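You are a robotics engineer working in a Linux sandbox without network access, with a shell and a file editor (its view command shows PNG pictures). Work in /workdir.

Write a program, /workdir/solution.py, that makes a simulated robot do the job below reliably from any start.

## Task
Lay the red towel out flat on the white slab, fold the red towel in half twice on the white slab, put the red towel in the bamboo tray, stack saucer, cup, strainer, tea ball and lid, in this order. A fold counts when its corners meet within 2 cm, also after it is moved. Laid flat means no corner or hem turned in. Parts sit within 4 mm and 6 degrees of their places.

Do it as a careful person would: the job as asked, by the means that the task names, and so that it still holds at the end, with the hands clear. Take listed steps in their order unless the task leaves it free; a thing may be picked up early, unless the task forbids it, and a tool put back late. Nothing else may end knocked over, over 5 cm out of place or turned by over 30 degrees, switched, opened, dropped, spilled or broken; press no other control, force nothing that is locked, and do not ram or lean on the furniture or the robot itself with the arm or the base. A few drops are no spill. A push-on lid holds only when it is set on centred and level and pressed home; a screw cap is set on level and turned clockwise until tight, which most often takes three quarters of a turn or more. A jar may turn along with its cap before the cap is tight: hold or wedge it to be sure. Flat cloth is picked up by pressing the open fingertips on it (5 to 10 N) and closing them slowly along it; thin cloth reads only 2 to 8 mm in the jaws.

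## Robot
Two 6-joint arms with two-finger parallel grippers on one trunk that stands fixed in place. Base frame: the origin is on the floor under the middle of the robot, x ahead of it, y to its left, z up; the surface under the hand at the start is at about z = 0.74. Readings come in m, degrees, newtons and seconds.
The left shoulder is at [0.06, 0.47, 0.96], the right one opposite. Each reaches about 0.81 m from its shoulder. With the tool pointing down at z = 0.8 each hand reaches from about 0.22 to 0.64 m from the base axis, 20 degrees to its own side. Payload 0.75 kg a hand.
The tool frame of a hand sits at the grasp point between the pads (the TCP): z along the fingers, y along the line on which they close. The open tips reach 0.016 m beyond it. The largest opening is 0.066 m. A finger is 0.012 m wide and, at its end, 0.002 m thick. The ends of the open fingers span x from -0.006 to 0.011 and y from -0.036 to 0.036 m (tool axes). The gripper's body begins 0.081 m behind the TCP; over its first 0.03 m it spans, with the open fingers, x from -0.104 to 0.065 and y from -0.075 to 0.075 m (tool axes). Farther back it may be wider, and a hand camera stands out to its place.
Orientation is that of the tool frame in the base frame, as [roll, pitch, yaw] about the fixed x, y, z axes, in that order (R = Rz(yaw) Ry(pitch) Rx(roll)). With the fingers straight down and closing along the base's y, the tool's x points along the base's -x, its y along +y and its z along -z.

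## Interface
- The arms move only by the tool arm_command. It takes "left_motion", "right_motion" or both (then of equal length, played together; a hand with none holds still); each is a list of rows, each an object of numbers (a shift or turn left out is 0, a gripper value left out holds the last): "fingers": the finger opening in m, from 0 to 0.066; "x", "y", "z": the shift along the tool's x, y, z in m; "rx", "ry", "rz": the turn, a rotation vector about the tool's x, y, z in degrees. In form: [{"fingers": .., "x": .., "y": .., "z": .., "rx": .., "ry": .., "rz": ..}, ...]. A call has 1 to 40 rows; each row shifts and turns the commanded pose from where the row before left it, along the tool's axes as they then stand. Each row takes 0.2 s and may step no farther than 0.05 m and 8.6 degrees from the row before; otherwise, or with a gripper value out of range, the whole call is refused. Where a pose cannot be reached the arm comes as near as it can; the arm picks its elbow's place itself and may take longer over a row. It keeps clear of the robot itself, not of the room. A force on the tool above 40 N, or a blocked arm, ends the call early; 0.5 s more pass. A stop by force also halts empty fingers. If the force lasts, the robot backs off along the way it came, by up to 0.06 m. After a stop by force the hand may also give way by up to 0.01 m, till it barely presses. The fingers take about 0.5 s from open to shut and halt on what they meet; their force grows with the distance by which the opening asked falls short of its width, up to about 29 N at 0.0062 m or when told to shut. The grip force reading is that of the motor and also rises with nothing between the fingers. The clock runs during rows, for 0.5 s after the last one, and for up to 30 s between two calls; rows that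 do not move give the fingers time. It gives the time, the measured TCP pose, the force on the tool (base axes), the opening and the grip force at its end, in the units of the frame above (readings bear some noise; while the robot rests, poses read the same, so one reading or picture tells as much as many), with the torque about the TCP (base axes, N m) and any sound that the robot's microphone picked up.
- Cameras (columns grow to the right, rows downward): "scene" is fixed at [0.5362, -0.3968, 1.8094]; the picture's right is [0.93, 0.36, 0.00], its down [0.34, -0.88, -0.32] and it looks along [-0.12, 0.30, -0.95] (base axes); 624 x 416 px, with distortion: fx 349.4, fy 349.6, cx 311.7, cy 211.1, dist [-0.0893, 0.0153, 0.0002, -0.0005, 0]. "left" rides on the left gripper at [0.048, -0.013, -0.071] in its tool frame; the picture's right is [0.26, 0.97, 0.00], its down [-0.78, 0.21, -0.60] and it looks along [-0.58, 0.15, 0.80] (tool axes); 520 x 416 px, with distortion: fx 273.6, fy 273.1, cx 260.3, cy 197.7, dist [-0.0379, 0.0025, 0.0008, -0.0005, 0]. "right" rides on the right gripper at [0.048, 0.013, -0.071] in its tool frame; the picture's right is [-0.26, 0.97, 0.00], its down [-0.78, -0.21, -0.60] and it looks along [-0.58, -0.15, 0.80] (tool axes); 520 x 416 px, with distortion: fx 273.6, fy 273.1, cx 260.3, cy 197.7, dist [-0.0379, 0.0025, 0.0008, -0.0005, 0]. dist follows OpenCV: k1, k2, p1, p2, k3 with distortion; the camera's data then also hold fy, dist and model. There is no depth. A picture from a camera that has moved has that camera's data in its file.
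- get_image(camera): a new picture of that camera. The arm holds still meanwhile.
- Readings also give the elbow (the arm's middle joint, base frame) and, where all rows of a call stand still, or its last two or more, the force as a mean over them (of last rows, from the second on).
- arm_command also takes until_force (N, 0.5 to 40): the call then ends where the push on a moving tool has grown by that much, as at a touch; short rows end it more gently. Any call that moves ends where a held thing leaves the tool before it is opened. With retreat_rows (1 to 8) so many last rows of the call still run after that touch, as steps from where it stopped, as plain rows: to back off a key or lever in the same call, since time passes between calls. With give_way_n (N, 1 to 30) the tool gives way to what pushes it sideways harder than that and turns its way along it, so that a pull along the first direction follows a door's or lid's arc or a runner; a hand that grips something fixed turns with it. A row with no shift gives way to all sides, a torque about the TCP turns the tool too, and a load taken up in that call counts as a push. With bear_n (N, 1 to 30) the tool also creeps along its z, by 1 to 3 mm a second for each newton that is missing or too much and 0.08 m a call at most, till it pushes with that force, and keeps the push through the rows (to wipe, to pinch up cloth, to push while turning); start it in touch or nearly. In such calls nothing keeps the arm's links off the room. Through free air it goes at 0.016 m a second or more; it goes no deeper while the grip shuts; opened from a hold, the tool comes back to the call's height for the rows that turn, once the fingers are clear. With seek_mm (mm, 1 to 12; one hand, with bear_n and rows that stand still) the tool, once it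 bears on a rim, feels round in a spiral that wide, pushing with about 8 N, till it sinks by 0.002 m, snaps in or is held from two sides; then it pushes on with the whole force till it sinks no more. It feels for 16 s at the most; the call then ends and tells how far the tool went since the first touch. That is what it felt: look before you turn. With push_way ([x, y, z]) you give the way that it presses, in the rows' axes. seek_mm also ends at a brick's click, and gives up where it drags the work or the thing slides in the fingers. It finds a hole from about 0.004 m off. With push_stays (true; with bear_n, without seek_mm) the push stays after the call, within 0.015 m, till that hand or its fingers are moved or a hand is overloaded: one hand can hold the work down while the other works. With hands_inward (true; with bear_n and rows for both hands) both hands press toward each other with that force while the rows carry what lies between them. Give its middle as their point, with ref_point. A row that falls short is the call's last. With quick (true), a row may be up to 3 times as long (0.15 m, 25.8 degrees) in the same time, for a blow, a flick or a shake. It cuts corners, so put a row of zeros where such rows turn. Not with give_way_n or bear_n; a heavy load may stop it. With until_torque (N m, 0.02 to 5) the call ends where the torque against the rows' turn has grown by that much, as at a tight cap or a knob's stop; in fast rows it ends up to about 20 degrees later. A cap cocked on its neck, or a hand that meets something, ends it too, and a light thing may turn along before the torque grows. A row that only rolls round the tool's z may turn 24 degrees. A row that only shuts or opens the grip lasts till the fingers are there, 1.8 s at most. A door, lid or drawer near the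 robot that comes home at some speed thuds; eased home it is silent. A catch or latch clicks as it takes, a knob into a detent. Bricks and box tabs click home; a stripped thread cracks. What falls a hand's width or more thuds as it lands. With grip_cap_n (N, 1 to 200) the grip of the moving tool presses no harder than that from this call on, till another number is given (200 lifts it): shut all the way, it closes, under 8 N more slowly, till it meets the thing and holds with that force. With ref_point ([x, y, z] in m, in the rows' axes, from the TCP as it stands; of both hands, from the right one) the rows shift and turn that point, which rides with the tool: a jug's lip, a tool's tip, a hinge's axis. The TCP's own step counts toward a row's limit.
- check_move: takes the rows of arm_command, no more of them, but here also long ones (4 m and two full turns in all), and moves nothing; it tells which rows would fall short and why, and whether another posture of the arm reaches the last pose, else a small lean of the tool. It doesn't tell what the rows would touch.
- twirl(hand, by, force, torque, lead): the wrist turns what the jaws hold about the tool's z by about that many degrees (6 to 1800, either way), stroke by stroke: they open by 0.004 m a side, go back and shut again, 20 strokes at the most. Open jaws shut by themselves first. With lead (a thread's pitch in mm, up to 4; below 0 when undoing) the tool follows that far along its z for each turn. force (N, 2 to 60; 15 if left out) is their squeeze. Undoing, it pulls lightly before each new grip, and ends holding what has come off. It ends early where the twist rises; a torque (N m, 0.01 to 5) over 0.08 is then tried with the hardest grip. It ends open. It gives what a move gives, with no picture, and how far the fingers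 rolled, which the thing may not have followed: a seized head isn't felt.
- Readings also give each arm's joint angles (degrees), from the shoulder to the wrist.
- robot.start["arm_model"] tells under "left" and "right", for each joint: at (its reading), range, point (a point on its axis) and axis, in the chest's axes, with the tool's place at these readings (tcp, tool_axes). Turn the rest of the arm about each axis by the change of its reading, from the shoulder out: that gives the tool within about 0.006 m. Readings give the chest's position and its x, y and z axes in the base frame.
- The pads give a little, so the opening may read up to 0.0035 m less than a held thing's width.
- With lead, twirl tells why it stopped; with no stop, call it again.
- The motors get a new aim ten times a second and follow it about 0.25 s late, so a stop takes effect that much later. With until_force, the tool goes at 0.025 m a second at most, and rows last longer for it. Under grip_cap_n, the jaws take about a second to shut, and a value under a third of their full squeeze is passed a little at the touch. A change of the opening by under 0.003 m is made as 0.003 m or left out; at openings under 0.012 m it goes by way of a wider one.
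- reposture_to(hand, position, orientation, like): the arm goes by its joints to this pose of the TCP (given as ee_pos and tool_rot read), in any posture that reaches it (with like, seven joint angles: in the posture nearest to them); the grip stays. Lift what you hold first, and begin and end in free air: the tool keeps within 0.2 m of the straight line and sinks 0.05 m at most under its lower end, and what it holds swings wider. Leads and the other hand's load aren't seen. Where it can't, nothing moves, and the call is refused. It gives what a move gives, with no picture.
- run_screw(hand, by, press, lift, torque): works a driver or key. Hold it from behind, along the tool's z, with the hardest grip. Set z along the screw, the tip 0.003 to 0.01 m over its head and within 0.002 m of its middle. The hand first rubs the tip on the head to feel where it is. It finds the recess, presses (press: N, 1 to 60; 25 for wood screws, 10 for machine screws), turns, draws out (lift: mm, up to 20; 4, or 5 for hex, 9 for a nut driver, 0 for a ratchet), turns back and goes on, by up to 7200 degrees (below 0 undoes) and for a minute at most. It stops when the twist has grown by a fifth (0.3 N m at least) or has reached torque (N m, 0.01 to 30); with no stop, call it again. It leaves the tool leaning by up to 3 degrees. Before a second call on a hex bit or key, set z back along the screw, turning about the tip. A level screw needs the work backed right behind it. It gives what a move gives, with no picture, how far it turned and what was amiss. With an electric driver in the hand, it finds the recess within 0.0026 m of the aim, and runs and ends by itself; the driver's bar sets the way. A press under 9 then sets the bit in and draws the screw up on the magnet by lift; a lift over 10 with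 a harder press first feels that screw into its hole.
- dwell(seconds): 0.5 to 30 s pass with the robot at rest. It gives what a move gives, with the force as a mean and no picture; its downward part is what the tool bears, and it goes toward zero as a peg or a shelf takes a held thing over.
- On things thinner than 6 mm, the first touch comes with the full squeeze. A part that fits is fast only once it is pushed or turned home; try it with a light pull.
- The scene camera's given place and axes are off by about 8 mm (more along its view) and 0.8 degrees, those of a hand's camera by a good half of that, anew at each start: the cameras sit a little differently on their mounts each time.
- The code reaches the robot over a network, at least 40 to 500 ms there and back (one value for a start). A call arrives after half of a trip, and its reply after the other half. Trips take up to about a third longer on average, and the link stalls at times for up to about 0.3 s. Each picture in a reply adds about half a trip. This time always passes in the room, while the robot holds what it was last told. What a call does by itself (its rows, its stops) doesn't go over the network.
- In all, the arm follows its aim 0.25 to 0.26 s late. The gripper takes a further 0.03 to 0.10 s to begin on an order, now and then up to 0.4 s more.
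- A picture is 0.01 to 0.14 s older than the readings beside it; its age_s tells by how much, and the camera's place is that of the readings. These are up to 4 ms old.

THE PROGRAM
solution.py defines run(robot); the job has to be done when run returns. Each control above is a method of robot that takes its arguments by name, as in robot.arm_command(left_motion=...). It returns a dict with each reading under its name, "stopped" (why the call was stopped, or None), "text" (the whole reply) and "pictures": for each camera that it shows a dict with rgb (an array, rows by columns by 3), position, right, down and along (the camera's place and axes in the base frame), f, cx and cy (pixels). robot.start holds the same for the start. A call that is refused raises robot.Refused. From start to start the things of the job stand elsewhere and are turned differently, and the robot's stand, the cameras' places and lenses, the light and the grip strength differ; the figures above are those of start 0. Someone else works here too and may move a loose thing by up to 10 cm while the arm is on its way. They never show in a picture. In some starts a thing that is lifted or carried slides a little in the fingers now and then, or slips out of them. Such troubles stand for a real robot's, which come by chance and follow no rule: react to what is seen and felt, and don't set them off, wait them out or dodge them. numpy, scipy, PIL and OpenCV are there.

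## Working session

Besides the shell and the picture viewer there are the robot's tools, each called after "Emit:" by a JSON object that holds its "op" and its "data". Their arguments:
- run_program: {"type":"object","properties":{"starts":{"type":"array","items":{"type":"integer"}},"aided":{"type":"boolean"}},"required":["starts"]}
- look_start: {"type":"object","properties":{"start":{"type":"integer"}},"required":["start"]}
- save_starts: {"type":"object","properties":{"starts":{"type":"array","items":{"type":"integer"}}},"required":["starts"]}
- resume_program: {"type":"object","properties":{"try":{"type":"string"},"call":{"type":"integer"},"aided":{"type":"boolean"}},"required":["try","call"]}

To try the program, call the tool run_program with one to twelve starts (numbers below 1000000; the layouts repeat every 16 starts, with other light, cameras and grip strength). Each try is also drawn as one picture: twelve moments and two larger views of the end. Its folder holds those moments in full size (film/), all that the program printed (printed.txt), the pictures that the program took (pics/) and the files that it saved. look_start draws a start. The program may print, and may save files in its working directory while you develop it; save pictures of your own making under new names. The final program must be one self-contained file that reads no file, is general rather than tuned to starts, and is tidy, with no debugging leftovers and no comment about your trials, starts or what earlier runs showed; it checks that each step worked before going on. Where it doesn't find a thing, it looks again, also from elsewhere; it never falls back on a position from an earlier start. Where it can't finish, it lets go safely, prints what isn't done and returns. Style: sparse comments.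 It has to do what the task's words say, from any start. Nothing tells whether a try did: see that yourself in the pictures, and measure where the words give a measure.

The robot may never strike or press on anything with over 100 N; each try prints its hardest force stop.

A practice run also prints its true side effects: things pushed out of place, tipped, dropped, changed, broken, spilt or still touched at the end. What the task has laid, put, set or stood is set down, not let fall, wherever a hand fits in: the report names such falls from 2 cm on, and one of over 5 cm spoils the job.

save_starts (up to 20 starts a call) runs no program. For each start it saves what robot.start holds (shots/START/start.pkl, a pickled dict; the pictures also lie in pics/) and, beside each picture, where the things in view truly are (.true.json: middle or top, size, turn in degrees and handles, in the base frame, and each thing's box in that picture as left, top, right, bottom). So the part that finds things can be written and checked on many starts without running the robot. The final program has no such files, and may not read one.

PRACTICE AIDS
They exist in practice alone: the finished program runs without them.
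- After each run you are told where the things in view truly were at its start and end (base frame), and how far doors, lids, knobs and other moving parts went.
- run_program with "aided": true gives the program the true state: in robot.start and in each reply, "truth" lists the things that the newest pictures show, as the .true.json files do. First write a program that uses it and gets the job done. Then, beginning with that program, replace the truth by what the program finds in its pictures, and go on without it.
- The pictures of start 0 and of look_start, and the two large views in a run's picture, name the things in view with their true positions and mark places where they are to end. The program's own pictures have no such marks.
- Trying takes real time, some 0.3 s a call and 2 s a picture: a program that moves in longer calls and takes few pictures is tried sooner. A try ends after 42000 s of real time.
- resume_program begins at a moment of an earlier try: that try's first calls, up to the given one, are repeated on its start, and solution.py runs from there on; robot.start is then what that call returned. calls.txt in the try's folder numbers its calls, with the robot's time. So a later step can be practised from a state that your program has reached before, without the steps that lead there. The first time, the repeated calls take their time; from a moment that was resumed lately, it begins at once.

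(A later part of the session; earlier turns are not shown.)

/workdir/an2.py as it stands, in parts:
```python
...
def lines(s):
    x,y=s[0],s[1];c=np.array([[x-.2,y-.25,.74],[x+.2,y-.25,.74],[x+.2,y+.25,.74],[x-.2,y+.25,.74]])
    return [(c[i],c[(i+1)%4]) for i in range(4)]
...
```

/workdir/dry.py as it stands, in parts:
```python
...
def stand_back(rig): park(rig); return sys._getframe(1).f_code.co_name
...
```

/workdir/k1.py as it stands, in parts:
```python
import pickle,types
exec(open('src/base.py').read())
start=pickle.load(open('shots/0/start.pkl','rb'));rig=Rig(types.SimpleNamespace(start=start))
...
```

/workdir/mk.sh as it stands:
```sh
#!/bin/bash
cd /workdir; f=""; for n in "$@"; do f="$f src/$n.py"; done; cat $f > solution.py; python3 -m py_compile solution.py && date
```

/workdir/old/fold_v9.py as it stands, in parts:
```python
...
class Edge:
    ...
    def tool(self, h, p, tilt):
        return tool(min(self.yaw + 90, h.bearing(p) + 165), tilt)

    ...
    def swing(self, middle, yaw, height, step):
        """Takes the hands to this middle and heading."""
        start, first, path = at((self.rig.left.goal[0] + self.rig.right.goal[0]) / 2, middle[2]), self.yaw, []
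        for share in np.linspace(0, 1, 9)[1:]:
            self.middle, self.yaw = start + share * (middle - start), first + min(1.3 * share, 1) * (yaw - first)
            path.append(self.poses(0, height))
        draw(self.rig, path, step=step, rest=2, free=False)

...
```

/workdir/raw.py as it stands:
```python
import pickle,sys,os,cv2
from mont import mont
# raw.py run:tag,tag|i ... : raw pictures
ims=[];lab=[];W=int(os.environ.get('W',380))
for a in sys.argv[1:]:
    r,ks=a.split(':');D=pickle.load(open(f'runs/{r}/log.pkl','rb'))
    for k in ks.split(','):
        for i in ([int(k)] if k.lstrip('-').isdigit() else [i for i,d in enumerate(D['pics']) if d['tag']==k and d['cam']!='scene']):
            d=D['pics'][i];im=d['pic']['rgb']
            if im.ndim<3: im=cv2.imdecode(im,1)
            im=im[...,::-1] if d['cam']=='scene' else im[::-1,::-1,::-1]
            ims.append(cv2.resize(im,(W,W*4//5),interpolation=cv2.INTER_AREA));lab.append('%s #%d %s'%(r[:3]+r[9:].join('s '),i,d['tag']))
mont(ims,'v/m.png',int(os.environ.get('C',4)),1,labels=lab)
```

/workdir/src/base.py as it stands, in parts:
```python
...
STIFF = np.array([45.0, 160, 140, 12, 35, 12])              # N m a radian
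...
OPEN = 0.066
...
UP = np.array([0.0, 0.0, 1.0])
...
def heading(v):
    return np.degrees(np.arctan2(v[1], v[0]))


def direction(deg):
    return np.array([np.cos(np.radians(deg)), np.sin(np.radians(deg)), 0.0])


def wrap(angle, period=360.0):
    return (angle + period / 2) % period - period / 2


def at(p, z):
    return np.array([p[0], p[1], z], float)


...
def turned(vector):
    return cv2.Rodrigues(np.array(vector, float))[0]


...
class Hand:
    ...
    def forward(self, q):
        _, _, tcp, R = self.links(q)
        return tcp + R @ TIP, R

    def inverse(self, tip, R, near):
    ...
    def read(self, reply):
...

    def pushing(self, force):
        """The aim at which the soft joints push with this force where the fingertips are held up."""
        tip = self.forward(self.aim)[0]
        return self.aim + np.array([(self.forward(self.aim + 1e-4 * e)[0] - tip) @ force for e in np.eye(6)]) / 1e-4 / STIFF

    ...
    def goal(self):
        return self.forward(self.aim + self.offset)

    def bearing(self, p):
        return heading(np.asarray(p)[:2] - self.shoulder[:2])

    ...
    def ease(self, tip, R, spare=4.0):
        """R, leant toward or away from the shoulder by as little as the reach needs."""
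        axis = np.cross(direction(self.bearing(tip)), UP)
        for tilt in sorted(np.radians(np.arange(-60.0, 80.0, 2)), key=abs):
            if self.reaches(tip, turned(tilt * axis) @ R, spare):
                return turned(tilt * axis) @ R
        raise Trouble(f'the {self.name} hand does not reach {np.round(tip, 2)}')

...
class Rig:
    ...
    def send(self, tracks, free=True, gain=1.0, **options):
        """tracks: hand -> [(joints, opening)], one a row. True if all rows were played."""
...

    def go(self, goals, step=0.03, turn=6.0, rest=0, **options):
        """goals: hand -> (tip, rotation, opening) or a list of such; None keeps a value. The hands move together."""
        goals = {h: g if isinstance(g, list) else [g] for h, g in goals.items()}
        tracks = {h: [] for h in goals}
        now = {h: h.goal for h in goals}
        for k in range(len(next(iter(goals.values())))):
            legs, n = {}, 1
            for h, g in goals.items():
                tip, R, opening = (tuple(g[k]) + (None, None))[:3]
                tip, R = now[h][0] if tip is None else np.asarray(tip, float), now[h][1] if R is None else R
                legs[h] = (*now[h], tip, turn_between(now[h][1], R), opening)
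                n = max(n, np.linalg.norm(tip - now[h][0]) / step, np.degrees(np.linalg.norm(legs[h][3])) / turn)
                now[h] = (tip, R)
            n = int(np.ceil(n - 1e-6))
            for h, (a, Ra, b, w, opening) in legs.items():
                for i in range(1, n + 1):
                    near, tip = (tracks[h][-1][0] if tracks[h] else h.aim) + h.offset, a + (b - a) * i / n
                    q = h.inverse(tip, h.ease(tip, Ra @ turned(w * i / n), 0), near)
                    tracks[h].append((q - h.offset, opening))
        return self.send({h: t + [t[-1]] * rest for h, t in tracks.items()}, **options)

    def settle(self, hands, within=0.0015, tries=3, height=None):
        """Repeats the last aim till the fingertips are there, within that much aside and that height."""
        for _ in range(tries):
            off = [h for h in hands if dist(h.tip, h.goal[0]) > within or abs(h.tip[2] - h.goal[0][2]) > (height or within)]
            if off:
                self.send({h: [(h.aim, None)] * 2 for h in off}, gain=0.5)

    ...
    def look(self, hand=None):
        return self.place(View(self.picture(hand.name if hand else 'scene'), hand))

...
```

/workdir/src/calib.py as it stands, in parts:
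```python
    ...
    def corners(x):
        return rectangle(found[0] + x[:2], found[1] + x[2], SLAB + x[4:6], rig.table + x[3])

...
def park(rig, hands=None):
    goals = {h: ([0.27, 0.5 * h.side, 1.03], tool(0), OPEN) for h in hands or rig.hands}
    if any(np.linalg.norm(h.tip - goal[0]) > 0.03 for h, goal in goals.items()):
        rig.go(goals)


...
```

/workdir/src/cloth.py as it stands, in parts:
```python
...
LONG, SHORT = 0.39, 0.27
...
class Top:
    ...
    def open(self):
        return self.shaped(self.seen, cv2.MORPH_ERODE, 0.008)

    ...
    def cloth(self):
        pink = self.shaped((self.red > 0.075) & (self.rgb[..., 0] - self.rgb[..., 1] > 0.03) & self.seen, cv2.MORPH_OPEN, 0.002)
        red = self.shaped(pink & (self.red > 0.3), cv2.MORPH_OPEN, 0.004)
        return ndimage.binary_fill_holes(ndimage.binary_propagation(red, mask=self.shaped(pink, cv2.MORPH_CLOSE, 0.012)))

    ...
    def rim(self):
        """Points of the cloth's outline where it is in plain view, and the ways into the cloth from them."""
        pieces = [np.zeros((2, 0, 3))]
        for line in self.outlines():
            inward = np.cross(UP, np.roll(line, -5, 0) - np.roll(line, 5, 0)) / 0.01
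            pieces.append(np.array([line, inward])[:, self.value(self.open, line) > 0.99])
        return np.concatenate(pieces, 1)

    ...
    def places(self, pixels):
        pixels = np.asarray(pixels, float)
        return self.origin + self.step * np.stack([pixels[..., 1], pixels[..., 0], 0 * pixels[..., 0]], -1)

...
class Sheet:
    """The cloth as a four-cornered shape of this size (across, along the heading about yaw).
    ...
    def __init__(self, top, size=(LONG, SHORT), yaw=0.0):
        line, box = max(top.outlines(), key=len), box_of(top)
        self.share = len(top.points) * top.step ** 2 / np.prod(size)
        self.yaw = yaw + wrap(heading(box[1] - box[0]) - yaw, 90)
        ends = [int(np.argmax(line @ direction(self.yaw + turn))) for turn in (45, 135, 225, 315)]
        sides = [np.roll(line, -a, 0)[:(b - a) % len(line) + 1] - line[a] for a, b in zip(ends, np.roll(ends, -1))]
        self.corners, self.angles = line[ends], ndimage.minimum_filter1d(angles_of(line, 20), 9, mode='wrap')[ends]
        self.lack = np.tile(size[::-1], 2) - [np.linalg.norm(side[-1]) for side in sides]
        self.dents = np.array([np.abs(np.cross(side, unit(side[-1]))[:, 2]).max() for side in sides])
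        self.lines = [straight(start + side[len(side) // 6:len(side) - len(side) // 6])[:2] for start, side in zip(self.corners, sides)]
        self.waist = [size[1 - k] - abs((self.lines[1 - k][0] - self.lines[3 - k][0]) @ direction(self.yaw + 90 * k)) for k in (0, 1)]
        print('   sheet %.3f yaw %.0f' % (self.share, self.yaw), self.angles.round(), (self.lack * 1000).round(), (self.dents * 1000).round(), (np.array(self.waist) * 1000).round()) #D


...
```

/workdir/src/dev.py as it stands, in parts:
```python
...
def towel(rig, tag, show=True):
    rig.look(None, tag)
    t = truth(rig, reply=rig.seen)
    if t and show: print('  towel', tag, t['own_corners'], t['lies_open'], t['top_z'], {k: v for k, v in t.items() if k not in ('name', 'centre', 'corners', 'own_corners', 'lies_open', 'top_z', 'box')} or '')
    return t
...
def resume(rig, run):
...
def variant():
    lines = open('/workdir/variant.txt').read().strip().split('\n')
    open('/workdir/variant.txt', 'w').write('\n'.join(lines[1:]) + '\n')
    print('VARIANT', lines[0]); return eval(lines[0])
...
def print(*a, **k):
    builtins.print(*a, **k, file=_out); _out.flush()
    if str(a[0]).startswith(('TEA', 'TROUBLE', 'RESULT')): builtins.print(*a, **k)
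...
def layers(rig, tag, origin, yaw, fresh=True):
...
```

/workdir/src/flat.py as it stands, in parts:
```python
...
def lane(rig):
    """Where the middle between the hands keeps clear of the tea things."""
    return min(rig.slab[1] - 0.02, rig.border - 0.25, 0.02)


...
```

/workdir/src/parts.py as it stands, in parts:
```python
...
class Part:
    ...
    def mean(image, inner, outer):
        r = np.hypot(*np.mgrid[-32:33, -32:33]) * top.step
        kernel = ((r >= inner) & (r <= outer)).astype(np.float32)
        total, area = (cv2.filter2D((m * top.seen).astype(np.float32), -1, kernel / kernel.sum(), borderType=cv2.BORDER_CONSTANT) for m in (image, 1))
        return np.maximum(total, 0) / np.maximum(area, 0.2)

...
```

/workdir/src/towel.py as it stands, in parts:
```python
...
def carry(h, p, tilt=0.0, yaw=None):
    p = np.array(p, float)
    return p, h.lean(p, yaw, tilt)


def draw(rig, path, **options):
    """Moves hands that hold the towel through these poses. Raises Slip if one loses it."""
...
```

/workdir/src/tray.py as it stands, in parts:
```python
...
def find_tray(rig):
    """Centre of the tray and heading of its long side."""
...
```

View /workdir/v/m.png

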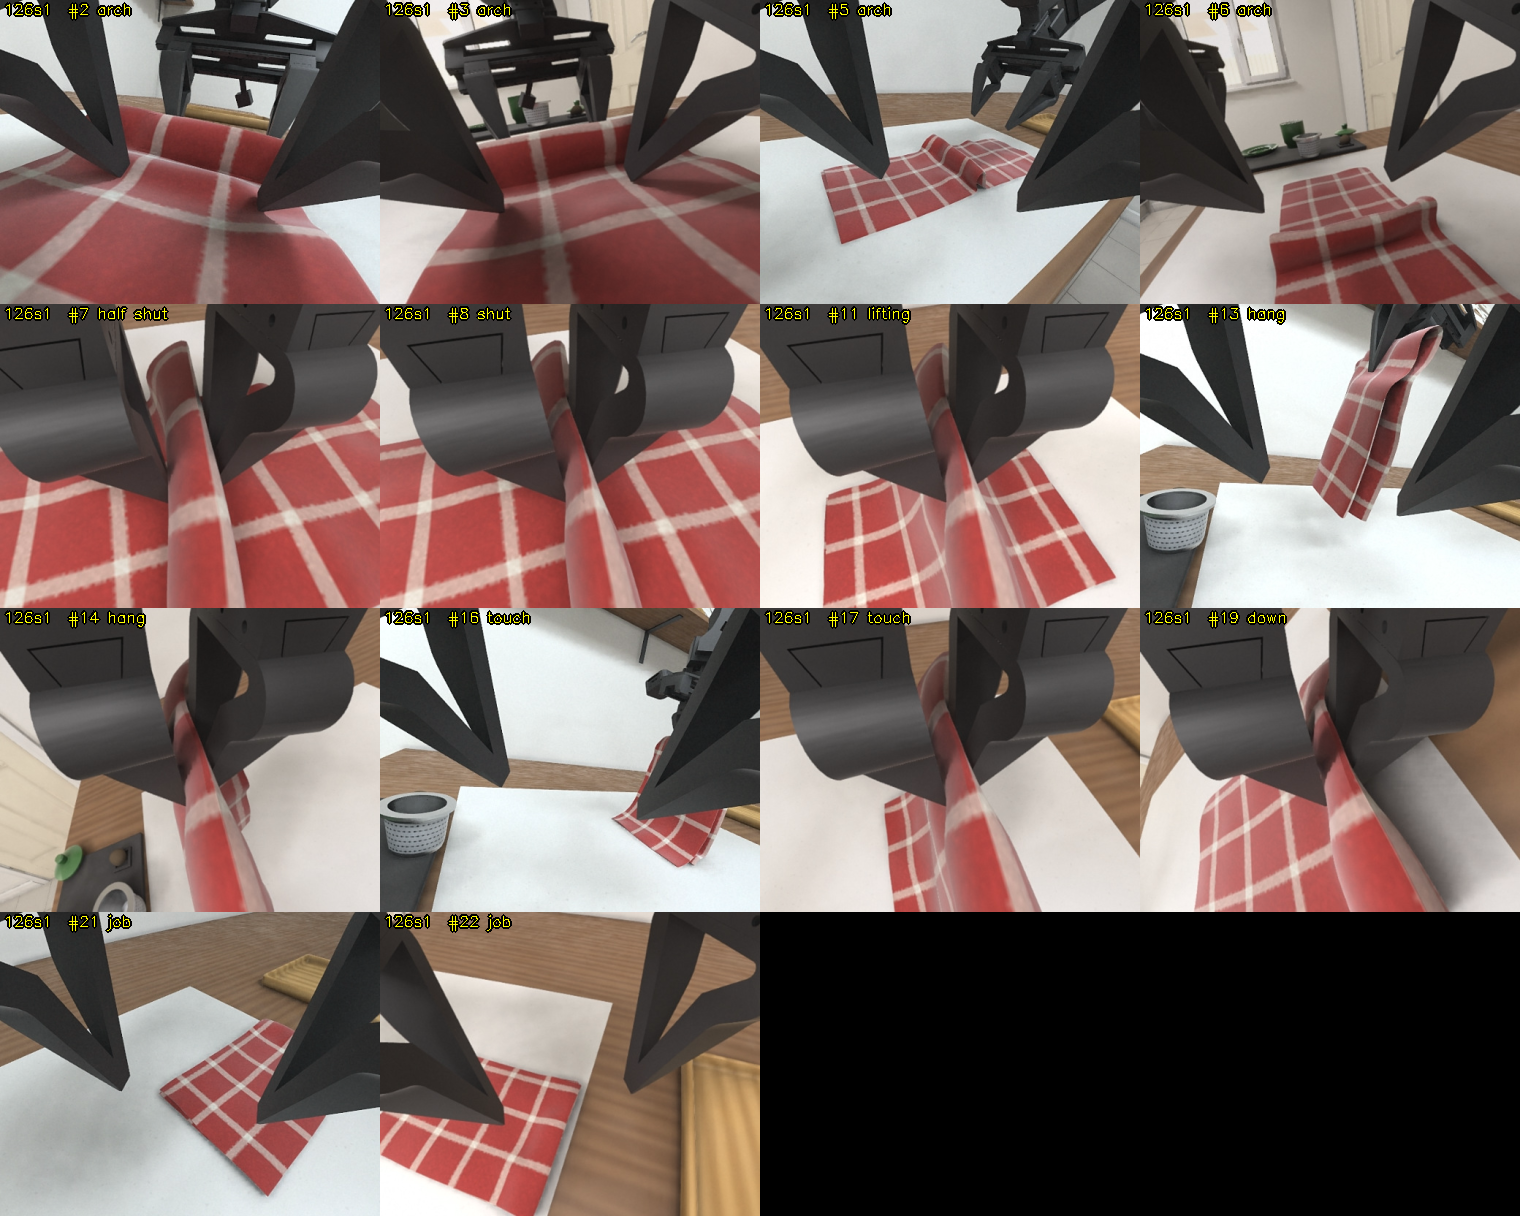

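```bash
cd /workdir
cp src/fold.py old/fold_v9.py && python3 - <<'E'
s=open('src/cloth.py').read()
s=s.replace("""        print('   sheet %.3f""","""        k = int(size[0] > size[1])
        self.yaw = yaw + wrap(heading(self.lines[k][1] - self.lines[k + 2][1]) - yaw, 90)
        self.middle = at(sum((self.lines[1 - k][0] + self.lines[3 - k][0]) @ way / 2 * way for k in (0, 1) for way in [direction(self.yaw + 90 * k)]), line[0, 2])
        print('   sheet %.3f""")
open('src/cloth.py','w').write(s)
E
cat > src/fold.py <<'E'


# ---------------------------------------------------------------- folding

V = dict(deep=0.058, swing=(0.13, 0.06), top=0.165) #D


class Ridge:
    """A line of the towel across the heading yaw, which each hand pinches up at its place to the left of the middle."""

    def __init__(self, rig, middle, yaw, places, tilt=0.0):
        self.rig, self.middle, self.yaw, self.places, self.tilt = rig, at(middle, rig.table), yaw, places, tilt
        self.sides = {h: min((90, -90), key=lambda a: abs(wrap(yaw + a - h.bearing(middle)))) for h in places}

    def poses(self, ahead, height, roll=0.0):
        """The jaws stand across the line, and the fingers point back by roll."""
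        poses = {}
        for h, left in self.places.items():
            p = self.middle + ahead * direction(self.yaw) + left * direction(self.yaw + 90) + height * UP
            poses[h] = p, h.ease(p, turned(np.radians(roll) * direction(self.yaw + 90)) @ tool(self.yaw + self.sides[h], self.tilt), 2)
        return poses

    def move(self, path, **options):
        """Along a path of (way ahead, height, roll, gap)."""
        self.rig.go({h: [(*self.poses(*point[:3])[h], point[3]) for point in path] for h in self.places}, **options)

    def lead(self, path, step=0.014, **options):
        draw(self.rig, [self.poses(*point) for point in path], step=step, **options)

    def press(self, path, force):
        """Moves the jaws along the path with the fingertips pressed down."""
        for _ in range(4):
            tracks = {h: [] for h in self.places}
            for *point, gap in path:
                for h, pose in self.poses(*point).items():
                    h.aim = h.inverse(*pose, h.aim + h.offset) - h.offset
                    tracks[h].append((h.pushing(-force * UP), gap))
            if self.rig.send(tracks, free=False):
                break
            path = path[min(np.argmin([abs(point[3] - h.gap) for point in path]) for h in self.places):]

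    def pinch(self, path, force):
        """Comes down to the start of the path, gathers the cloth along it, and eases off to shut."""
        (ahead, height, roll, gap), hands = path[0], list(self.places)
        self.move([(ahead, height + rise, roll, gap) for rise in (0.07, 0.015)])
        self.rig.settle(hands, 0.002)
        self.move(path[:1], step=0.005, free=False)
        for h in hands: print('   down', h.name, ((h.tip - h.goal[0]) * 1000).round(1), 'tilt %.0f' % np.degrees(np.arccos(-h.pose[1][2, 2]))) #D
        self.press(path, force)
        for h in hands: self.rig.look(h, 'half shut') #D
        for _ in range(3):
            self.move([(*path[-1][:3], 0)] * 2, free=False)
            if not self.rig.last['stopped']:
                break
        for h in hands: print('   shut', h.name, ((h.tip - h.goal[0]) * 1000).round(1), h.gap); self.rig.look(h, 'shut') #D
        if not all(map(holds, hands)):
            raise Slip

    def hang(self, length, roll=0.0):
        """Lifts the ridge backward, which drags the front half clear of the table without curling it."""
        self.lead([(-back * length, up * length, back * roll) for back, up in ((0.06, 0.2), (0.27, 0.5), (0.54, 0.75), (0.77, 0.9), (0.85, 1.15))])

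    def lay(self, start, yaw, height, swing, way):
        """Swings the hanging cloth onto the table so that its hems trail, draws it out that way from start, and lets go."""
        self.middle, self.yaw, roll = at(start, self.rig.table), yaw, 36
        first = roll * (len(self.places) == 1)
        self.lead([(0, height + 0.015, first), (0, height, first)], rest=2)
        self.show('hang') #D
        low, rest = height - swing[1], way - swing[0]
        self.lead([(swing[0], low, first), (swing[0] + 0.2 * rest, 0.9 * low, first)], 0.15, quick=True)
        self.show('touch') #D
        self.lead([(way - short * rest, 0.006 + share * low, max(first, (1 - share / 0.8) * roll)) for short, share in ((0.55, 0.68), (0.25, 0.38), (0.05, 0.1), (0, 0))])
        self.show('down', []) #D
        up, on = np.sin(np.radians(roll)), np.cos(np.radians(roll))
        self.move([(way - on * gap / 2 + out, 0.006 + up * gap / 2 + rise, roll, gap) for gap, out, rise in
                   ((0.012, 0, 0), (0.03, 0, 0), (0.03, 0.018, 0.002), (0.03, 0.036, 0.01), (0.03, 0.042, 0.06))], step=0.01, free=False)

    def show(self, tag, hands=True): #D
        layers(self.rig, tag, self.middle, self.yaw) #D
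        for h in (self.places if hands is True else hands): self.rig.look(h, tag) #D


def pleat(depth, thickness):
    """A path on which the rear fingertip holds the cloth down this far behind its edge, and the front one pushes that edge in."""
    return [(gap / 2 - depth, 0, min(np.degrees(thickness / gap), 15), gap) for gap in np.linspace(min(depth + 0.01, OPEN), 0.014, 7)]


def folded(rig, size, yaw):
    """The towel as it lies, if it has this size and straight sides."""
    sheet = Sheet(stand_back(rig), size, yaw)
    layers(rig, 'FOLD', sheet.middle, sheet.yaw, False) #D
    if np.abs(np.r_[sheet.lack, sheet.waist] + 0.002).max() > 0.013 or sheet.dents.max() > 0.012:
        raise Slip
    return sheet


def first_fold(rig, sheet):
    """Pinches the towel up along its middle and lays it down toward the robot."""
    ridge = Ridge(rig, sheet.middle, sheet.yaw + 180, {h: -0.115 * h.side for h in rig.hands}, 12)
    layers(rig, 'flat', ridge.middle, ridge.yaw) #D
    ridge.pinch([(0, 0, 0, gap) for gap in np.linspace(0.06, 0.016, 7)], 3.0)
    ridge.hang(0.125)
    ridge.lay([0.57, lane(rig)], 180.0, 0.142, (0.115, 0.055), 0.215)
    return folded(rig, (LONG, SHORT / 2), 0.0)


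def second_fold(rig, strip):
    """A pinch would take the top layer alone, so both hands first push the middle up into an arch."""
    def pins(span, height):
        return {h: (at(strip.middle - 0.017 * direction(strip.yaw) + span / 2 * direction(strip.yaw + 90 * h.side), rig.table + height),
                    tool(strip.yaw - 90 * h.side, 37), OPEN) for h in rig.hands}

    rig.go({h: [pins(0.115, height)[h] for height in (0.08, 0.018)] for h in rig.hands})
    rig.settle(rig.hands, 0.002)
    rig.go({h: [pins(span, -0.002)[h] for span in (0.115, 0.115, 0.062, 0.062)] for h in rig.hands}, step=0.005, free=False)
    rig.go(pins(0.085, 0.08), step=0.015)
    layers(rig, 'arched', strip.middle, strip.yaw - 90); rig.look(rig.right, 'arch') #D
    park(rig, [rig.left])
    ridge = Ridge(rig, strip.middle, strip.yaw - 90, {rig.right: 0.0})
    ridge.pinch([(0, 0.001, 0, gap) for gap in np.linspace(0.056, 0.016, 6)], 1.0)
    ridge.show('pinched', []) #D
    ridge.hang(0.155, 36)
    ridge.lay(rig.slab + [-0.105, 0.055, 0], -90.0, V['top'], V['swing'], 0.245)
    return folded(rig, (LONG / 2, SHORT / 2), 0.0)


def stow(rig, packet):
    """Takes the packet by its second fold and draws it into the tray over the near rim."""
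    centre, yaw = find_tray(rig)
    path = pleat(V['deep'], 0.006)
    ridge = Ridge(rig, packet.lines[2][0] + 0.003 * direction(packet.yaw + 90), packet.yaw - 90, {rig.right: 0.0})
    ridge.pinch(path, 2.0)
    ridge.show('pinched', []) #D
    ridge.middle = at(rig.right.goal[0], rig.table)
    ridge.lead([(0.003, 0.03), (0, 0.08), (-0.01, 0.13), (-0.015, 0.18)])
    ridge.middle, ridge.yaw = centre, yaw
    ridge.lead([(-0.17, 0.18)], 0.02)
    rig.go({rig.left: (*carry(rig.left, [0.3, -0.1, rig.table + 0.15], 45, -90), OPEN)}); ridge.show('hang', rig.hands); park(rig, [rig.left]) #D
    end = LONG / 4 - 0.005
    ridge.lead([(-0.17, 0.15), (-0.13, 0.146), (-0.08, 0.125), (-0.04, 0.095), (0, 0.06)], 0.012)
    ridge.show('rim') #D
    ridge.lead([(end + path[-1][0] - 0.012, 0.035), (end + path[-1][0], 0.012, path[-1][2])], 0.01)
    ridge.show('down') #D
    ridge.middle = centre + end * direction(yaw) + 0.006 * UP
    ridge.press(path[::-1], 0.5)
    ridge.show('opened') #D
    ridge.move([(path[0][0], 0.08, 0, None)], step=0.015)
    return folded(rig, (SHORT / 2, LONG / 2), yaw)
E
cat > src/e57.py <<'E'

def job(rig):
    resume(rig, '124_start1')
    V.update(variant())
    try:
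        stow(rig, second_fold(rig, folded(rig, (LONG, SHORT / 2), 0.0)) if not V.get('stow') else folded(rig, (LONG / 2, SHORT / 2), 0.0))
    except Slip:
        import traceback; print(traceback.format_exc())
    c = Sheet(stand_back(rig)).corners.mean(0)
    for yaw in (0, 80):
        R = tool(yaw, 25)
        rig.go({rig.right: (c - 0.1 * R[:, 2] - 0.03 * R[:, 0], R, OPEN)}); rig.look(rig.right)
E
./mk.sh base cam calib cloth dev towel flat tray fold e57; echo "dict()" > variant.txt
```

```text
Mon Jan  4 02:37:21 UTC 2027
```

Emit:
{"op": "resume_program", "data": {"try": "126_start1", "call": 170, "aided": true}}

```text
start 1: the program ran to its end; ended at 323 s after 34 calls; force stops 0; side effects: towel tray was pushed out of place; picture: runs/127_start1/film.png
truly, at the start (base frame, m): red towel middle [0.51, 0.071, 0.762], its own corners [[0.546, 0.179, 0.742], [0.462, 0.063, 0.741], [0.536, -0.044, 0.741], [0.604, 0.169, 0.741]], 24% lying open; white slab top [0.448, -0.02, 0.74], turned -90.0 degrees; towel tray top [0.408, -0.339, 0.746], turned -89.0 degrees; green saucer middle [0.306, 0.364, 0.757], turned -4.0 degrees; green tea cup middle [0.402, 0.37, 0.783], turned -92.0 degrees; tea strainer middle [0.427, 0.254, 0.771], turned -108.0 degrees; pressed tea ball middle [0.512, 0.271, 0.762], turned -94.0 degrees; green cup lid middle [0.548, 0.386, 0.766], turned 112.0 degrees; tea board middle [0.402, 0.323, 0.747], turned -92.0 degrees; bamboo tray middle [0.408, -0.339, 0.751], turned -89.0 degrees
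truly, at the end (base frame, m): red towel middle [0.349, -0.13, 0.751], its own corners [[0.424, -0.041, 0.741], [0.384, -0.079, 0.742], [0.375, -0.094, 0.741], [0.386, -0.012, 0.741]], 27% lying open; white slab top [0.448, -0.02, 0.74], turned -90.0 degrees; towel tray top [0.427, -0.476, 0.746], turned -90.0 degrees; green saucer middle [0.306, 0.364, 0.757], turned -4.0 degrees; green tea cup middle [0.402, 0.37, 0.783], turned -92.0 degrees; tea strainer middle [0.427, 0.254, 0.771], turned -108.0 degrees; pressed tea ball middle [0.512, 0.271, 0.762], turned -94.0 degrees; green cup lid middle [0.548, 0.386, 0.766], turned 112.0 degrees; bamboo tray middle [0.427, -0.476, 0.751], turned -90.0 degrees; tea board middle [0.402, 0.323, 0.747], turned -92.0 degrees
```

```bash
cd /workdir && cat runs/127_start1/mine.txt && W=380 C=4 python3 raw.py "127_start1:half shut,shut,hang,touch,rim,down,opened,job"
```

```text
VARIANT dict()
  [folded #0 t=271] [[492, 162, 2], [485, -224, 2], [483, -227, 1], [489, 165, 1]] open 0.52 top 0.75
   sheet 1.062 yaw -0 [106. 100.  96. 105.] [-3.  1. -1.  3.] [5. 4. 3. 4.] [-4. -3.]
FOLD t=271 pairs 386 392 cross 4 4 all 392 [[73, 193, 2], [69, -193, 2], [67, -196, 1], [70, 196, 1]]
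arched t=283 pairs 348 356 cross 5 5 all 356 [[-179, 62, 2], [169, 69, 2], [173, 67, 1], [-183, 60, 1]] hands [-41, -16, 81] [43, -20, 82] 0.0659 0.0659
   down right [-1.7 -1.   1.5] tilt 0
   shut right [3.4 1.  3.7] 0.0086
pinched t=298 pairs 323 334 cross 4 8 all 334 [[-172, 62, 2], [151, 65, 3], [159, 63, 1], [-175, 59, 1]] hands [-528, -158, 288] [-1, 3, 5] 0.0659 0.0086
hang t=306 pairs 26 69 cross 48 18 all 69 [[-1, 58, 2], [6, 34, 8], [22, 30, 1], [-46, 41, 1]] hands [-457, -72, 288] [1, 2, 172] 0.0659 0.0084
touch t=307 pairs 57 92 cross 53 17 all 92 [[32, 84, 1], [66, 38, 2], [80, 28, 1], [-9, 50, 1]] hands [-457, -72, 288] [150, -1, 93] 0.0659 0.0084
down t=310 pairs 54 81 cross 48 18 all 81 [[78, 81, 2], [115, 42, 2], [130, 33, 1], [50, 43, 1]] hands [-457, -72, 288] [244, -2, 11] 0.0659 0.0084
  [folded #11 t=316] [[418, -33, 1], [378, -72, 2], [369, -87, 1], [379, -5, 1]] open 0.27 top 0.775
   sheet 1.148 yaw 1 [100. 100. 105. 103.] [-9. -0. 10. -0.] [27.  7.  6. 11.] [ -8. -18.]
FOLD t=316 pairs 55 83 cross 48 18 all 83 [[75, 89, 1], [35, 51, 2], [26, 36, 1], [37, 118, 1]]
Traceback (most recent call last):
  File "solution.py", line 1573, in job
    stow(rig, second_fold(rig, folded(rig, (LONG, SHORT / 2), 0.0)) if not V.get('stow') else folded(rig, (LONG / 2, SHORT / 2), 0.0))
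              ~~~~~~~~~~~^^^^^^^^^^^^^^^^^^^^^^^^^^^^^^^^^^^^^^^^^^
  File "solution.py", line 1543, in second_fold
    return folded(rig, (LONG / 2, SHORT / 2), 0.0)
  File "solution.py", line 1512, in folded
    raise Slip
<run_path>.Slip

  [job #12 t=316] [[418, -33, 1], [378, -72, 2], [369, -87, 1], [379, -5, 1]] open 0.27 top 0.775
   sheet 0.287 yaw 1 [ 95. 100. 109. 101.] [126. 195. 145. 195.] [27.  7.  6. 12.] [127. 177.]
```

View /workdir/v/m.png

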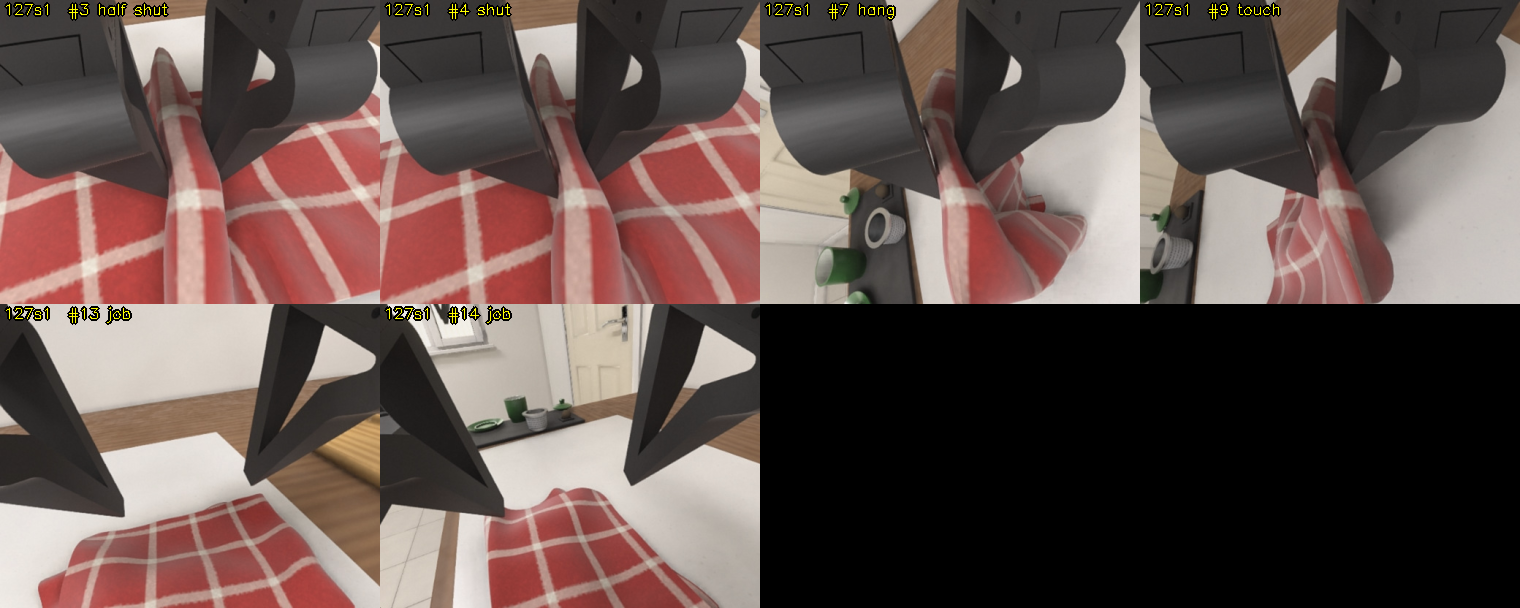

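```bash
cd /workdir && python3 - <<'E'
s=open('src/base.py').read()
s=s.replace("def go(self, goals, step=0.03, turn=6.0, rest=0, **options):","def go(self, goals, step=0.03, turn=6.0, rest=0, press=0.0, **options):")
s=s.replace("""                    tracks[h].append((q - h.offset, opening))
""","""                    tracks[h].append((q - h.offset, opening))
        if press:
            tracks, options['free'] = {h: [(h.pushing(q, -press * UP), opening) for q, opening in t] for h, t in tracks.items()}, False
""")
s=s.replace('''    def pushing(self, force):
        """The aim at which the soft joints push with this force where the fingertips are held up."""
        tip = self.forward(self.aim)[0]
        return self.aim + np.array([(self.forward(self.aim + 1e-4 * e)[0] - tip) @ force for e in np.eye(6)]) / 1e-4 / STIFF''','''    def pushing(self, q, force):
        """The aim at which the soft joints push with this force where the fingertips are held up at q."""
        tip = self.forward(q)[0]
        return q + np.array([(self.forward(q + 1e-4 * e)[0] - tip) @ force for e in np.eye(6)]) / 1e-4 / STIFF''')
open('src/base.py','w').write(s)
E
grep -n "pushing" src/{towel,flat,fold,tea,dev}.py
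```

```text
src/towel.py:89:        if rig.send({h: [(h.pushing(-force * UP), w) for w in [None, *np.linspace(h.gap, 0.014, rows + 1)[1:]]] for h in poses}, free=False):
src/flat.py:204:    rig.send({holder: [(holder.pushing(-9 * UP), None)] * 2}, free=False)
src/fold.py:37:                    tracks[h].append((h.pushing(-force * UP), gap))
src/dev.py:91:    rig.send({h: [(h.pushing(-force * UP), o) for o in np.linspace(0, to, int(to / 0.008) + 1)] for h in hands}, free=False)
```

```bash
cd /workdir && python3 - <<'E'
s=open('src/towel.py').read()
s=s.replace("""        if rig.send({h: [(h.pushing(-force * UP), w) for w in [None, *np.linspace(h.gap, 0.014, rows + 1)[1:]]] for h in poses}, free=False):""",
"""        if rig.send({h: [(h.pushing(down[h], -force * UP), w) for w in [None, *np.linspace(h.gap, 0.014, rows + 1)[1:]]] for h in poses}, free=False):""")
open('src/towel.py','w').write(s)
s=open('src/flat.py').read()
s=s.replace("rig.send({holder: [(holder.pushing(-9 * UP), None)] * 2}, free=False)","rig.go({holder: pose(holder, pin)}, rest=1, press=9)")
open('src/flat.py','w').write(s)
s=open('src/fold.py').read()
a=s.index("    def move(self, path"); b=s.index("    def pinch(self, path")
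s=s[:a]+'''    def move(self, path, **options):
        """Along a path of (way ahead, height, roll, gap). Cloth that shifts in the jaws may stop a call."""
        for _ in range(4):
            if self.rig.go({h: [(*self.poses(*point[:3])[h], point[3]) for point in path] for h in self.places}, **options):
                break
            path = path[min(np.argmin([abs(point[3] - h.gap) for point in path]) for h in self.places):]

    def lead(self, path, step=0.014, **options):
        draw(self.rig, [self.poses(*point) for point in path], step=step, **options)

'''+s[b:]
s=s.replace("        self.press(path, force)\n","        self.move(path[:1] + path, press=force)\n")
s=s.replace("""        for _ in range(3):
            self.move([(*path[-1][:3], 0)] * 2, free=False)
            if not self.rig.last['stopped']:
                break
""","""        self.move([(*path[-1][:3], 0)] * 2, free=False)
""")
s=s.replace("ridge.press(path[::-1], 0.5)","ridge.move(path[::-1], press=1.0)").replace("(path[0][0], 0.08, 0, None)","(path[0][0], 0.08, 0, OPEN)")
s=s.replace("""    rig.go({h: [pins(0.115, height)[h] for height in (0.08, 0.018)] for h in rig.hands})
    rig.settle(rig.hands, 0.002)
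    rig.go({h: [pins(span, -0.002)[h] for span in (0.115, 0.115, 0.062, 0.062)] for h in rig.hands}, step=0.005, free=False)
    rig.go(pins(0.085, 0.08), step=0.015)
    layers(rig, 'arched', strip.middle, strip.yaw - 90); rig.look(rig.right, 'arch') #D
    park(rig, [rig.left])
    ridge = Ridge(rig, strip.middle, strip.yaw - 90, {rig.right: 0.0})
    ridge.pinch([(0, 0.001, 0, gap) for gap in np.linspace(0.056, 0.016, 6)], 1.0)
""","""    rig.go({h: [pins(0.115, height)[h] for height in (0.08, 0.018)] for h in rig.hands})
    rig.settle(rig.hands, 0.002)
    rig.go({h: [pins(span, 0.003)[h] for span in (0.115, 0.115, 0.115, 0.062)] for h in rig.hands}, step=0.005, rest=1, press=V['pin'])
    print('pins', [((h.tip - pins(0.062, 0)[h][0]) * 1000).round(1) for h in rig.hands]) #D
    rig.go({h: [pins(0.062, 0.02)[h], pins(0.085, 0.08)[h]] for h in rig.hands}, step=0.015)
    rig.look(rig.right, 'arch') #D
    strip = Sheet(stand_back(rig), (LONG - 0.05, SHORT / 2))
    layers(rig, 'arched', strip.middle, strip.yaw - 90, False) #D
    ridge = Ridge(rig, strip.middle, strip.yaw - 90, {rig.right: 0.0})
    ridge.pinch([(0, 0.001, 0, gap) for gap in np.linspace(OPEN, 0.016, 7)], V['force'])
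""").replace("top=0.165)","top=0.16, pin=5, force=4)")
open('src/fold.py','w').write(s)
E
./mk.sh base cam calib cloth dev towel flat tray fold e57; echo "dict()" > variant.txt
```

```text
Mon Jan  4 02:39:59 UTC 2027
```

Emit:
{"op": "resume_program", "data": {"try": "127_start1", "call": 170, "aided": true}}

```text
start 1: the program ran to its end; ended at 376 s after 71 calls; force stops 4, the hardest at 57 N; side effects: towel tray was pushed out of place; picture: runs/128_start1/film.png
truly, at the start (base frame, m): red towel middle [0.51, 0.071, 0.762], its own corners [[0.546, 0.179, 0.742], [0.462, 0.063, 0.741], [0.536, -0.044, 0.741], [0.604, 0.169, 0.741]], 24% lying open; white slab top [0.448, -0.02, 0.74], turned -90.0 degrees; towel tray top [0.408, -0.339, 0.746], turned -89.0 degrees; green saucer middle [0.306, 0.364, 0.757], turned -4.0 degrees; green tea cup middle [0.402, 0.37, 0.783], turned -92.0 degrees; tea strainer middle [0.427, 0.254, 0.771], turned -108.0 degrees; pressed tea ball middle [0.512, 0.271, 0.762], turned -94.0 degrees; green cup lid middle [0.548, 0.386, 0.766], turned 112.0 degrees; tea board middle [0.402, 0.323, 0.747], turned -92.0 degrees; bamboo tray middle [0.408, -0.339, 0.751], turned -89.0 degrees
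truly, at the end (base frame, m): red towel middle [0.394, -0.484, 0.757], its own corners [[0.321, -0.446, 0.764], [0.335, -0.398, 0.75], [0.267, -0.522, 0.741], [0.274, -0.537, 0.749]], 29% lying open; white slab top [0.448, -0.02, 0.74], turned -90.0 degrees; towel tray top [0.455, -0.477, 0.746], turned -90.0 degrees; green saucer middle [0.306, 0.364, 0.757], turned -4.0 degrees; green tea cup middle [0.402, 0.37, 0.783], turned -92.0 degrees; tea strainer middle [0.427, 0.254, 0.771], turned -108.0 degrees; pressed tea ball middle [0.512, 0.271, 0.762], turned -94.0 degrees; green cup lid middle [0.548, 0.386, 0.766], turned 112.0 degrees; bamboo tray middle [0.455, -0.477, 0.751], turned -90.0 degrees; tea board middle [0.402, 0.323, 0.747], turned -92.0 degrees
```

```bash
cd /workdir && cat runs/128_start1/mine.txt && W=380 C=4 python3 raw.py "128_start1:arch,half shut,shut,hang,touch,rim,down,opened,job"
```

```text
VARIANT dict()
  [folded #0 t=271] [[492, 162, 2], [485, -224, 2], [483, -227, 1], [489, 165, 1]] open 0.52 top 0.75
   sheet 1.062 yaw -0 [106. 100.  96. 105.] [-3.  1. -1.  3.] [5. 4. 3. 4.] [-4. -3.]
FOLD t=271 pairs 386 392 cross 4 4 all 392 [[73, 193, 2], [69, -193, 2], [67, -196, 1], [70, 196, 1]]
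pins [array([7.7, 7. , 6.3]), array([ 5.3, -5. ,  5.5])]
  [second_fold #2 t=289] [[494, 138, 2], [490, -197, 2], [489, -201, 1], [492, 140, 1]] open 0.45 top 0.776
   sheet 1.059 yaw 0 [114.  98.  99. 109.] [-1.  0.  1.  5.] [5. 8. 4. 4.] [-4. -4.]
arched t=289 pairs 334 341 cross 4 4 all 341 [[-168, 72, 2], [167, 68, 2], [171, 67, 1], [-171, 70, 1]]
   down right [2.  1.7 8.6] tilt 1
   shut right [2.  3.8 6.6] 0.0029
pinched t=302 pairs 298 309 cross 10 3 all 309 [[-152, 69, 2], [147, 62, 3], [149, 62, 1], [-160, 66, 1]] hands [-530, -155, 291] [-4, 2, 8] 0.0659 0.0029
hang t=310 pairs 23 16 cross 20 6 all 23 [[-3, 66, 20], [14, 54, 10], [13, 60, 12], [1, 61, 1]] hands [-457, -70, 291] [-1, 1, 163] 0.0659 0.0029
touch t=312 pairs 13 14 cross 16 10 all 24 [[66, 86, 7], [74, 77, 1], [65, 80, 3], [51, 83, 1]] hands [-457, -70, 291] [145, 3, 94] 0.0659 0.0029
down t=314 pairs 10 13 cross 17 8 all 21 [[97, 68, 6], [104, 62, 1], [95, 62, 3], [82, 63, 1]] hands [-457, -70, 291] [249, -3, 5] 0.0659 0.0032
  [folded #11 t=321] [[405, -53, 7], [398, -60, 1], [399, -52, 3], [400, -39, 1]] open 0.26 top 0.762
   sheet 1.099 yaw 1 [126. 107.  99. 111.] [-1.  4.  3. -6.] [6. 3. 3. 8.] [-4. -8.]
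FOLD t=321 pairs 12 13 cross 16 8 all 21 [[71, 92, 7], [64, 85, 1], [65, 93, 3], [67, 106, 1]]
   tray [ 0.4274 -0.4671  0.7557] 0.0 0.91
   tray [ 0.4294 -0.4681  0.7557] 0.0 0.89
   down right [0.5 2.  4.6] tilt 5
!! call not played 332.0 stopped in row 5 (right hand): the force on the tool passed its limit at 57 N (the readings are from after the stop); the commanded pose is now the measured one []
!! call not played 333.1 stopped in row 3 (right hand): the force on the tool passed its limit at 49 N (the readings are from after the stop); the commanded pose is now the measured one []
!! call not played 334.2 stopped in row 3 (right hand): the force on the tool passed its limit at 54 N (the readings are from after the stop); the commanded pose is now the measured one []
!! call not played 335.3 stopped in row 1 (right hand): the force on the tool passed its limit at 49 N (the readings are from after the stop); the commanded pose is now the measured one []
   shut right [ 7.3 -4.4  3.2] 0.0097
pinched t=337 pairs 12 11 cross 21 8 all 21 [[-201, 88, 5], [-201, 77, 1], [-209, 78, 3], [-220, 79, 2]] hands [-745, -44, 289] [-46, 7, 3] 0.0659 0.0097
hang t=349 pairs 43 13 cross 91 114 all 127 [[-200, 36, 1], [-170, 66, 2], [-226, -17, -54], [-231, -28, -57]] hands [-130, 372, 140] [-173, 6, 181] 0.0659 0.0023
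rim t=359 pairs 49 19 cross 109 146 all 157 [[-167, 29, 14], [-154, 76, 19], [-231, -45, -7], [-227, -62, 1]] hands [-160, 966, 284] [-4, -4, 54] 0.0659 0.0023
down t=362 pairs 50 20 cross 103 139 all 150 [[-131, 29, 24], [-124, 77, 11], [-187, -46, 1], [-182, -60, 15]] hands [-160, 966, 284] [45, 3, 18] 0.0659 0.0046
opened t=364 pairs 52 18 cross 103 142 all 152 [[-204, 29, 23], [-189, 77, 10], [-257, -48, 1], [-249, -63, 8]] hands [-252, 967, 284] [-19, 0, 13] 0.0659 0.0645
  [folded #26 t=370] [[319, -440, 24], [333, -391, 10], [266, -516, 1], [273, -531, 9]] open 0.29 top 0.789
   sheet 1.230 yaw 21 [105. 114. 116. 170.] [-65.  51. -19.  48.] [81. 12. 17. 11.] [-55.  -8.]
FOLD t=370 pairs 52 18 cross 104 142 all 152 [[-49, 61, 24], [-19, 101, 10], [-126, 9, 1], [-125, -7, 9]]
Traceback (most recent call last):
  File "solution.py", line 1565, in job
    stow(rig, second_fold(rig, folded(rig, (LONG, SHORT / 2), 0.0)) if not V.get('stow') else folded(rig, (LONG / 2, SHORT / 2), 0.0))
    ~~~~^^^^^^^^^^^^^^^^^^^^^^^^^^^^^^^^^^^^^^^^^^^^^^^^^^^^^^^^^^^^^^^^^^^^^^^^^^^^^^^^^^^^^^^^^^^^^^^^^^^^^^^^^^^^^^^^^^^^^^^^^^^^^^
  File "solution.py", line 1559, in stow
    return folded(rig, (SHORT / 2, LONG / 2), yaw)
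  File "solution.py", line 1502, in folded
    raise Slip
<run_path>.Slip

  [job #27 t=370] [[319, -440, 24], [333, -391, 10], [266, -516, 1], [273, -531, 9]] open 0.29 top 0.789
   sheet 0.308 yaw -20 [101.  94. 134. 143.] [ 93. 202.  79. 273.] [ 6. 43. 10. 18.] [ 53. 233.]
```

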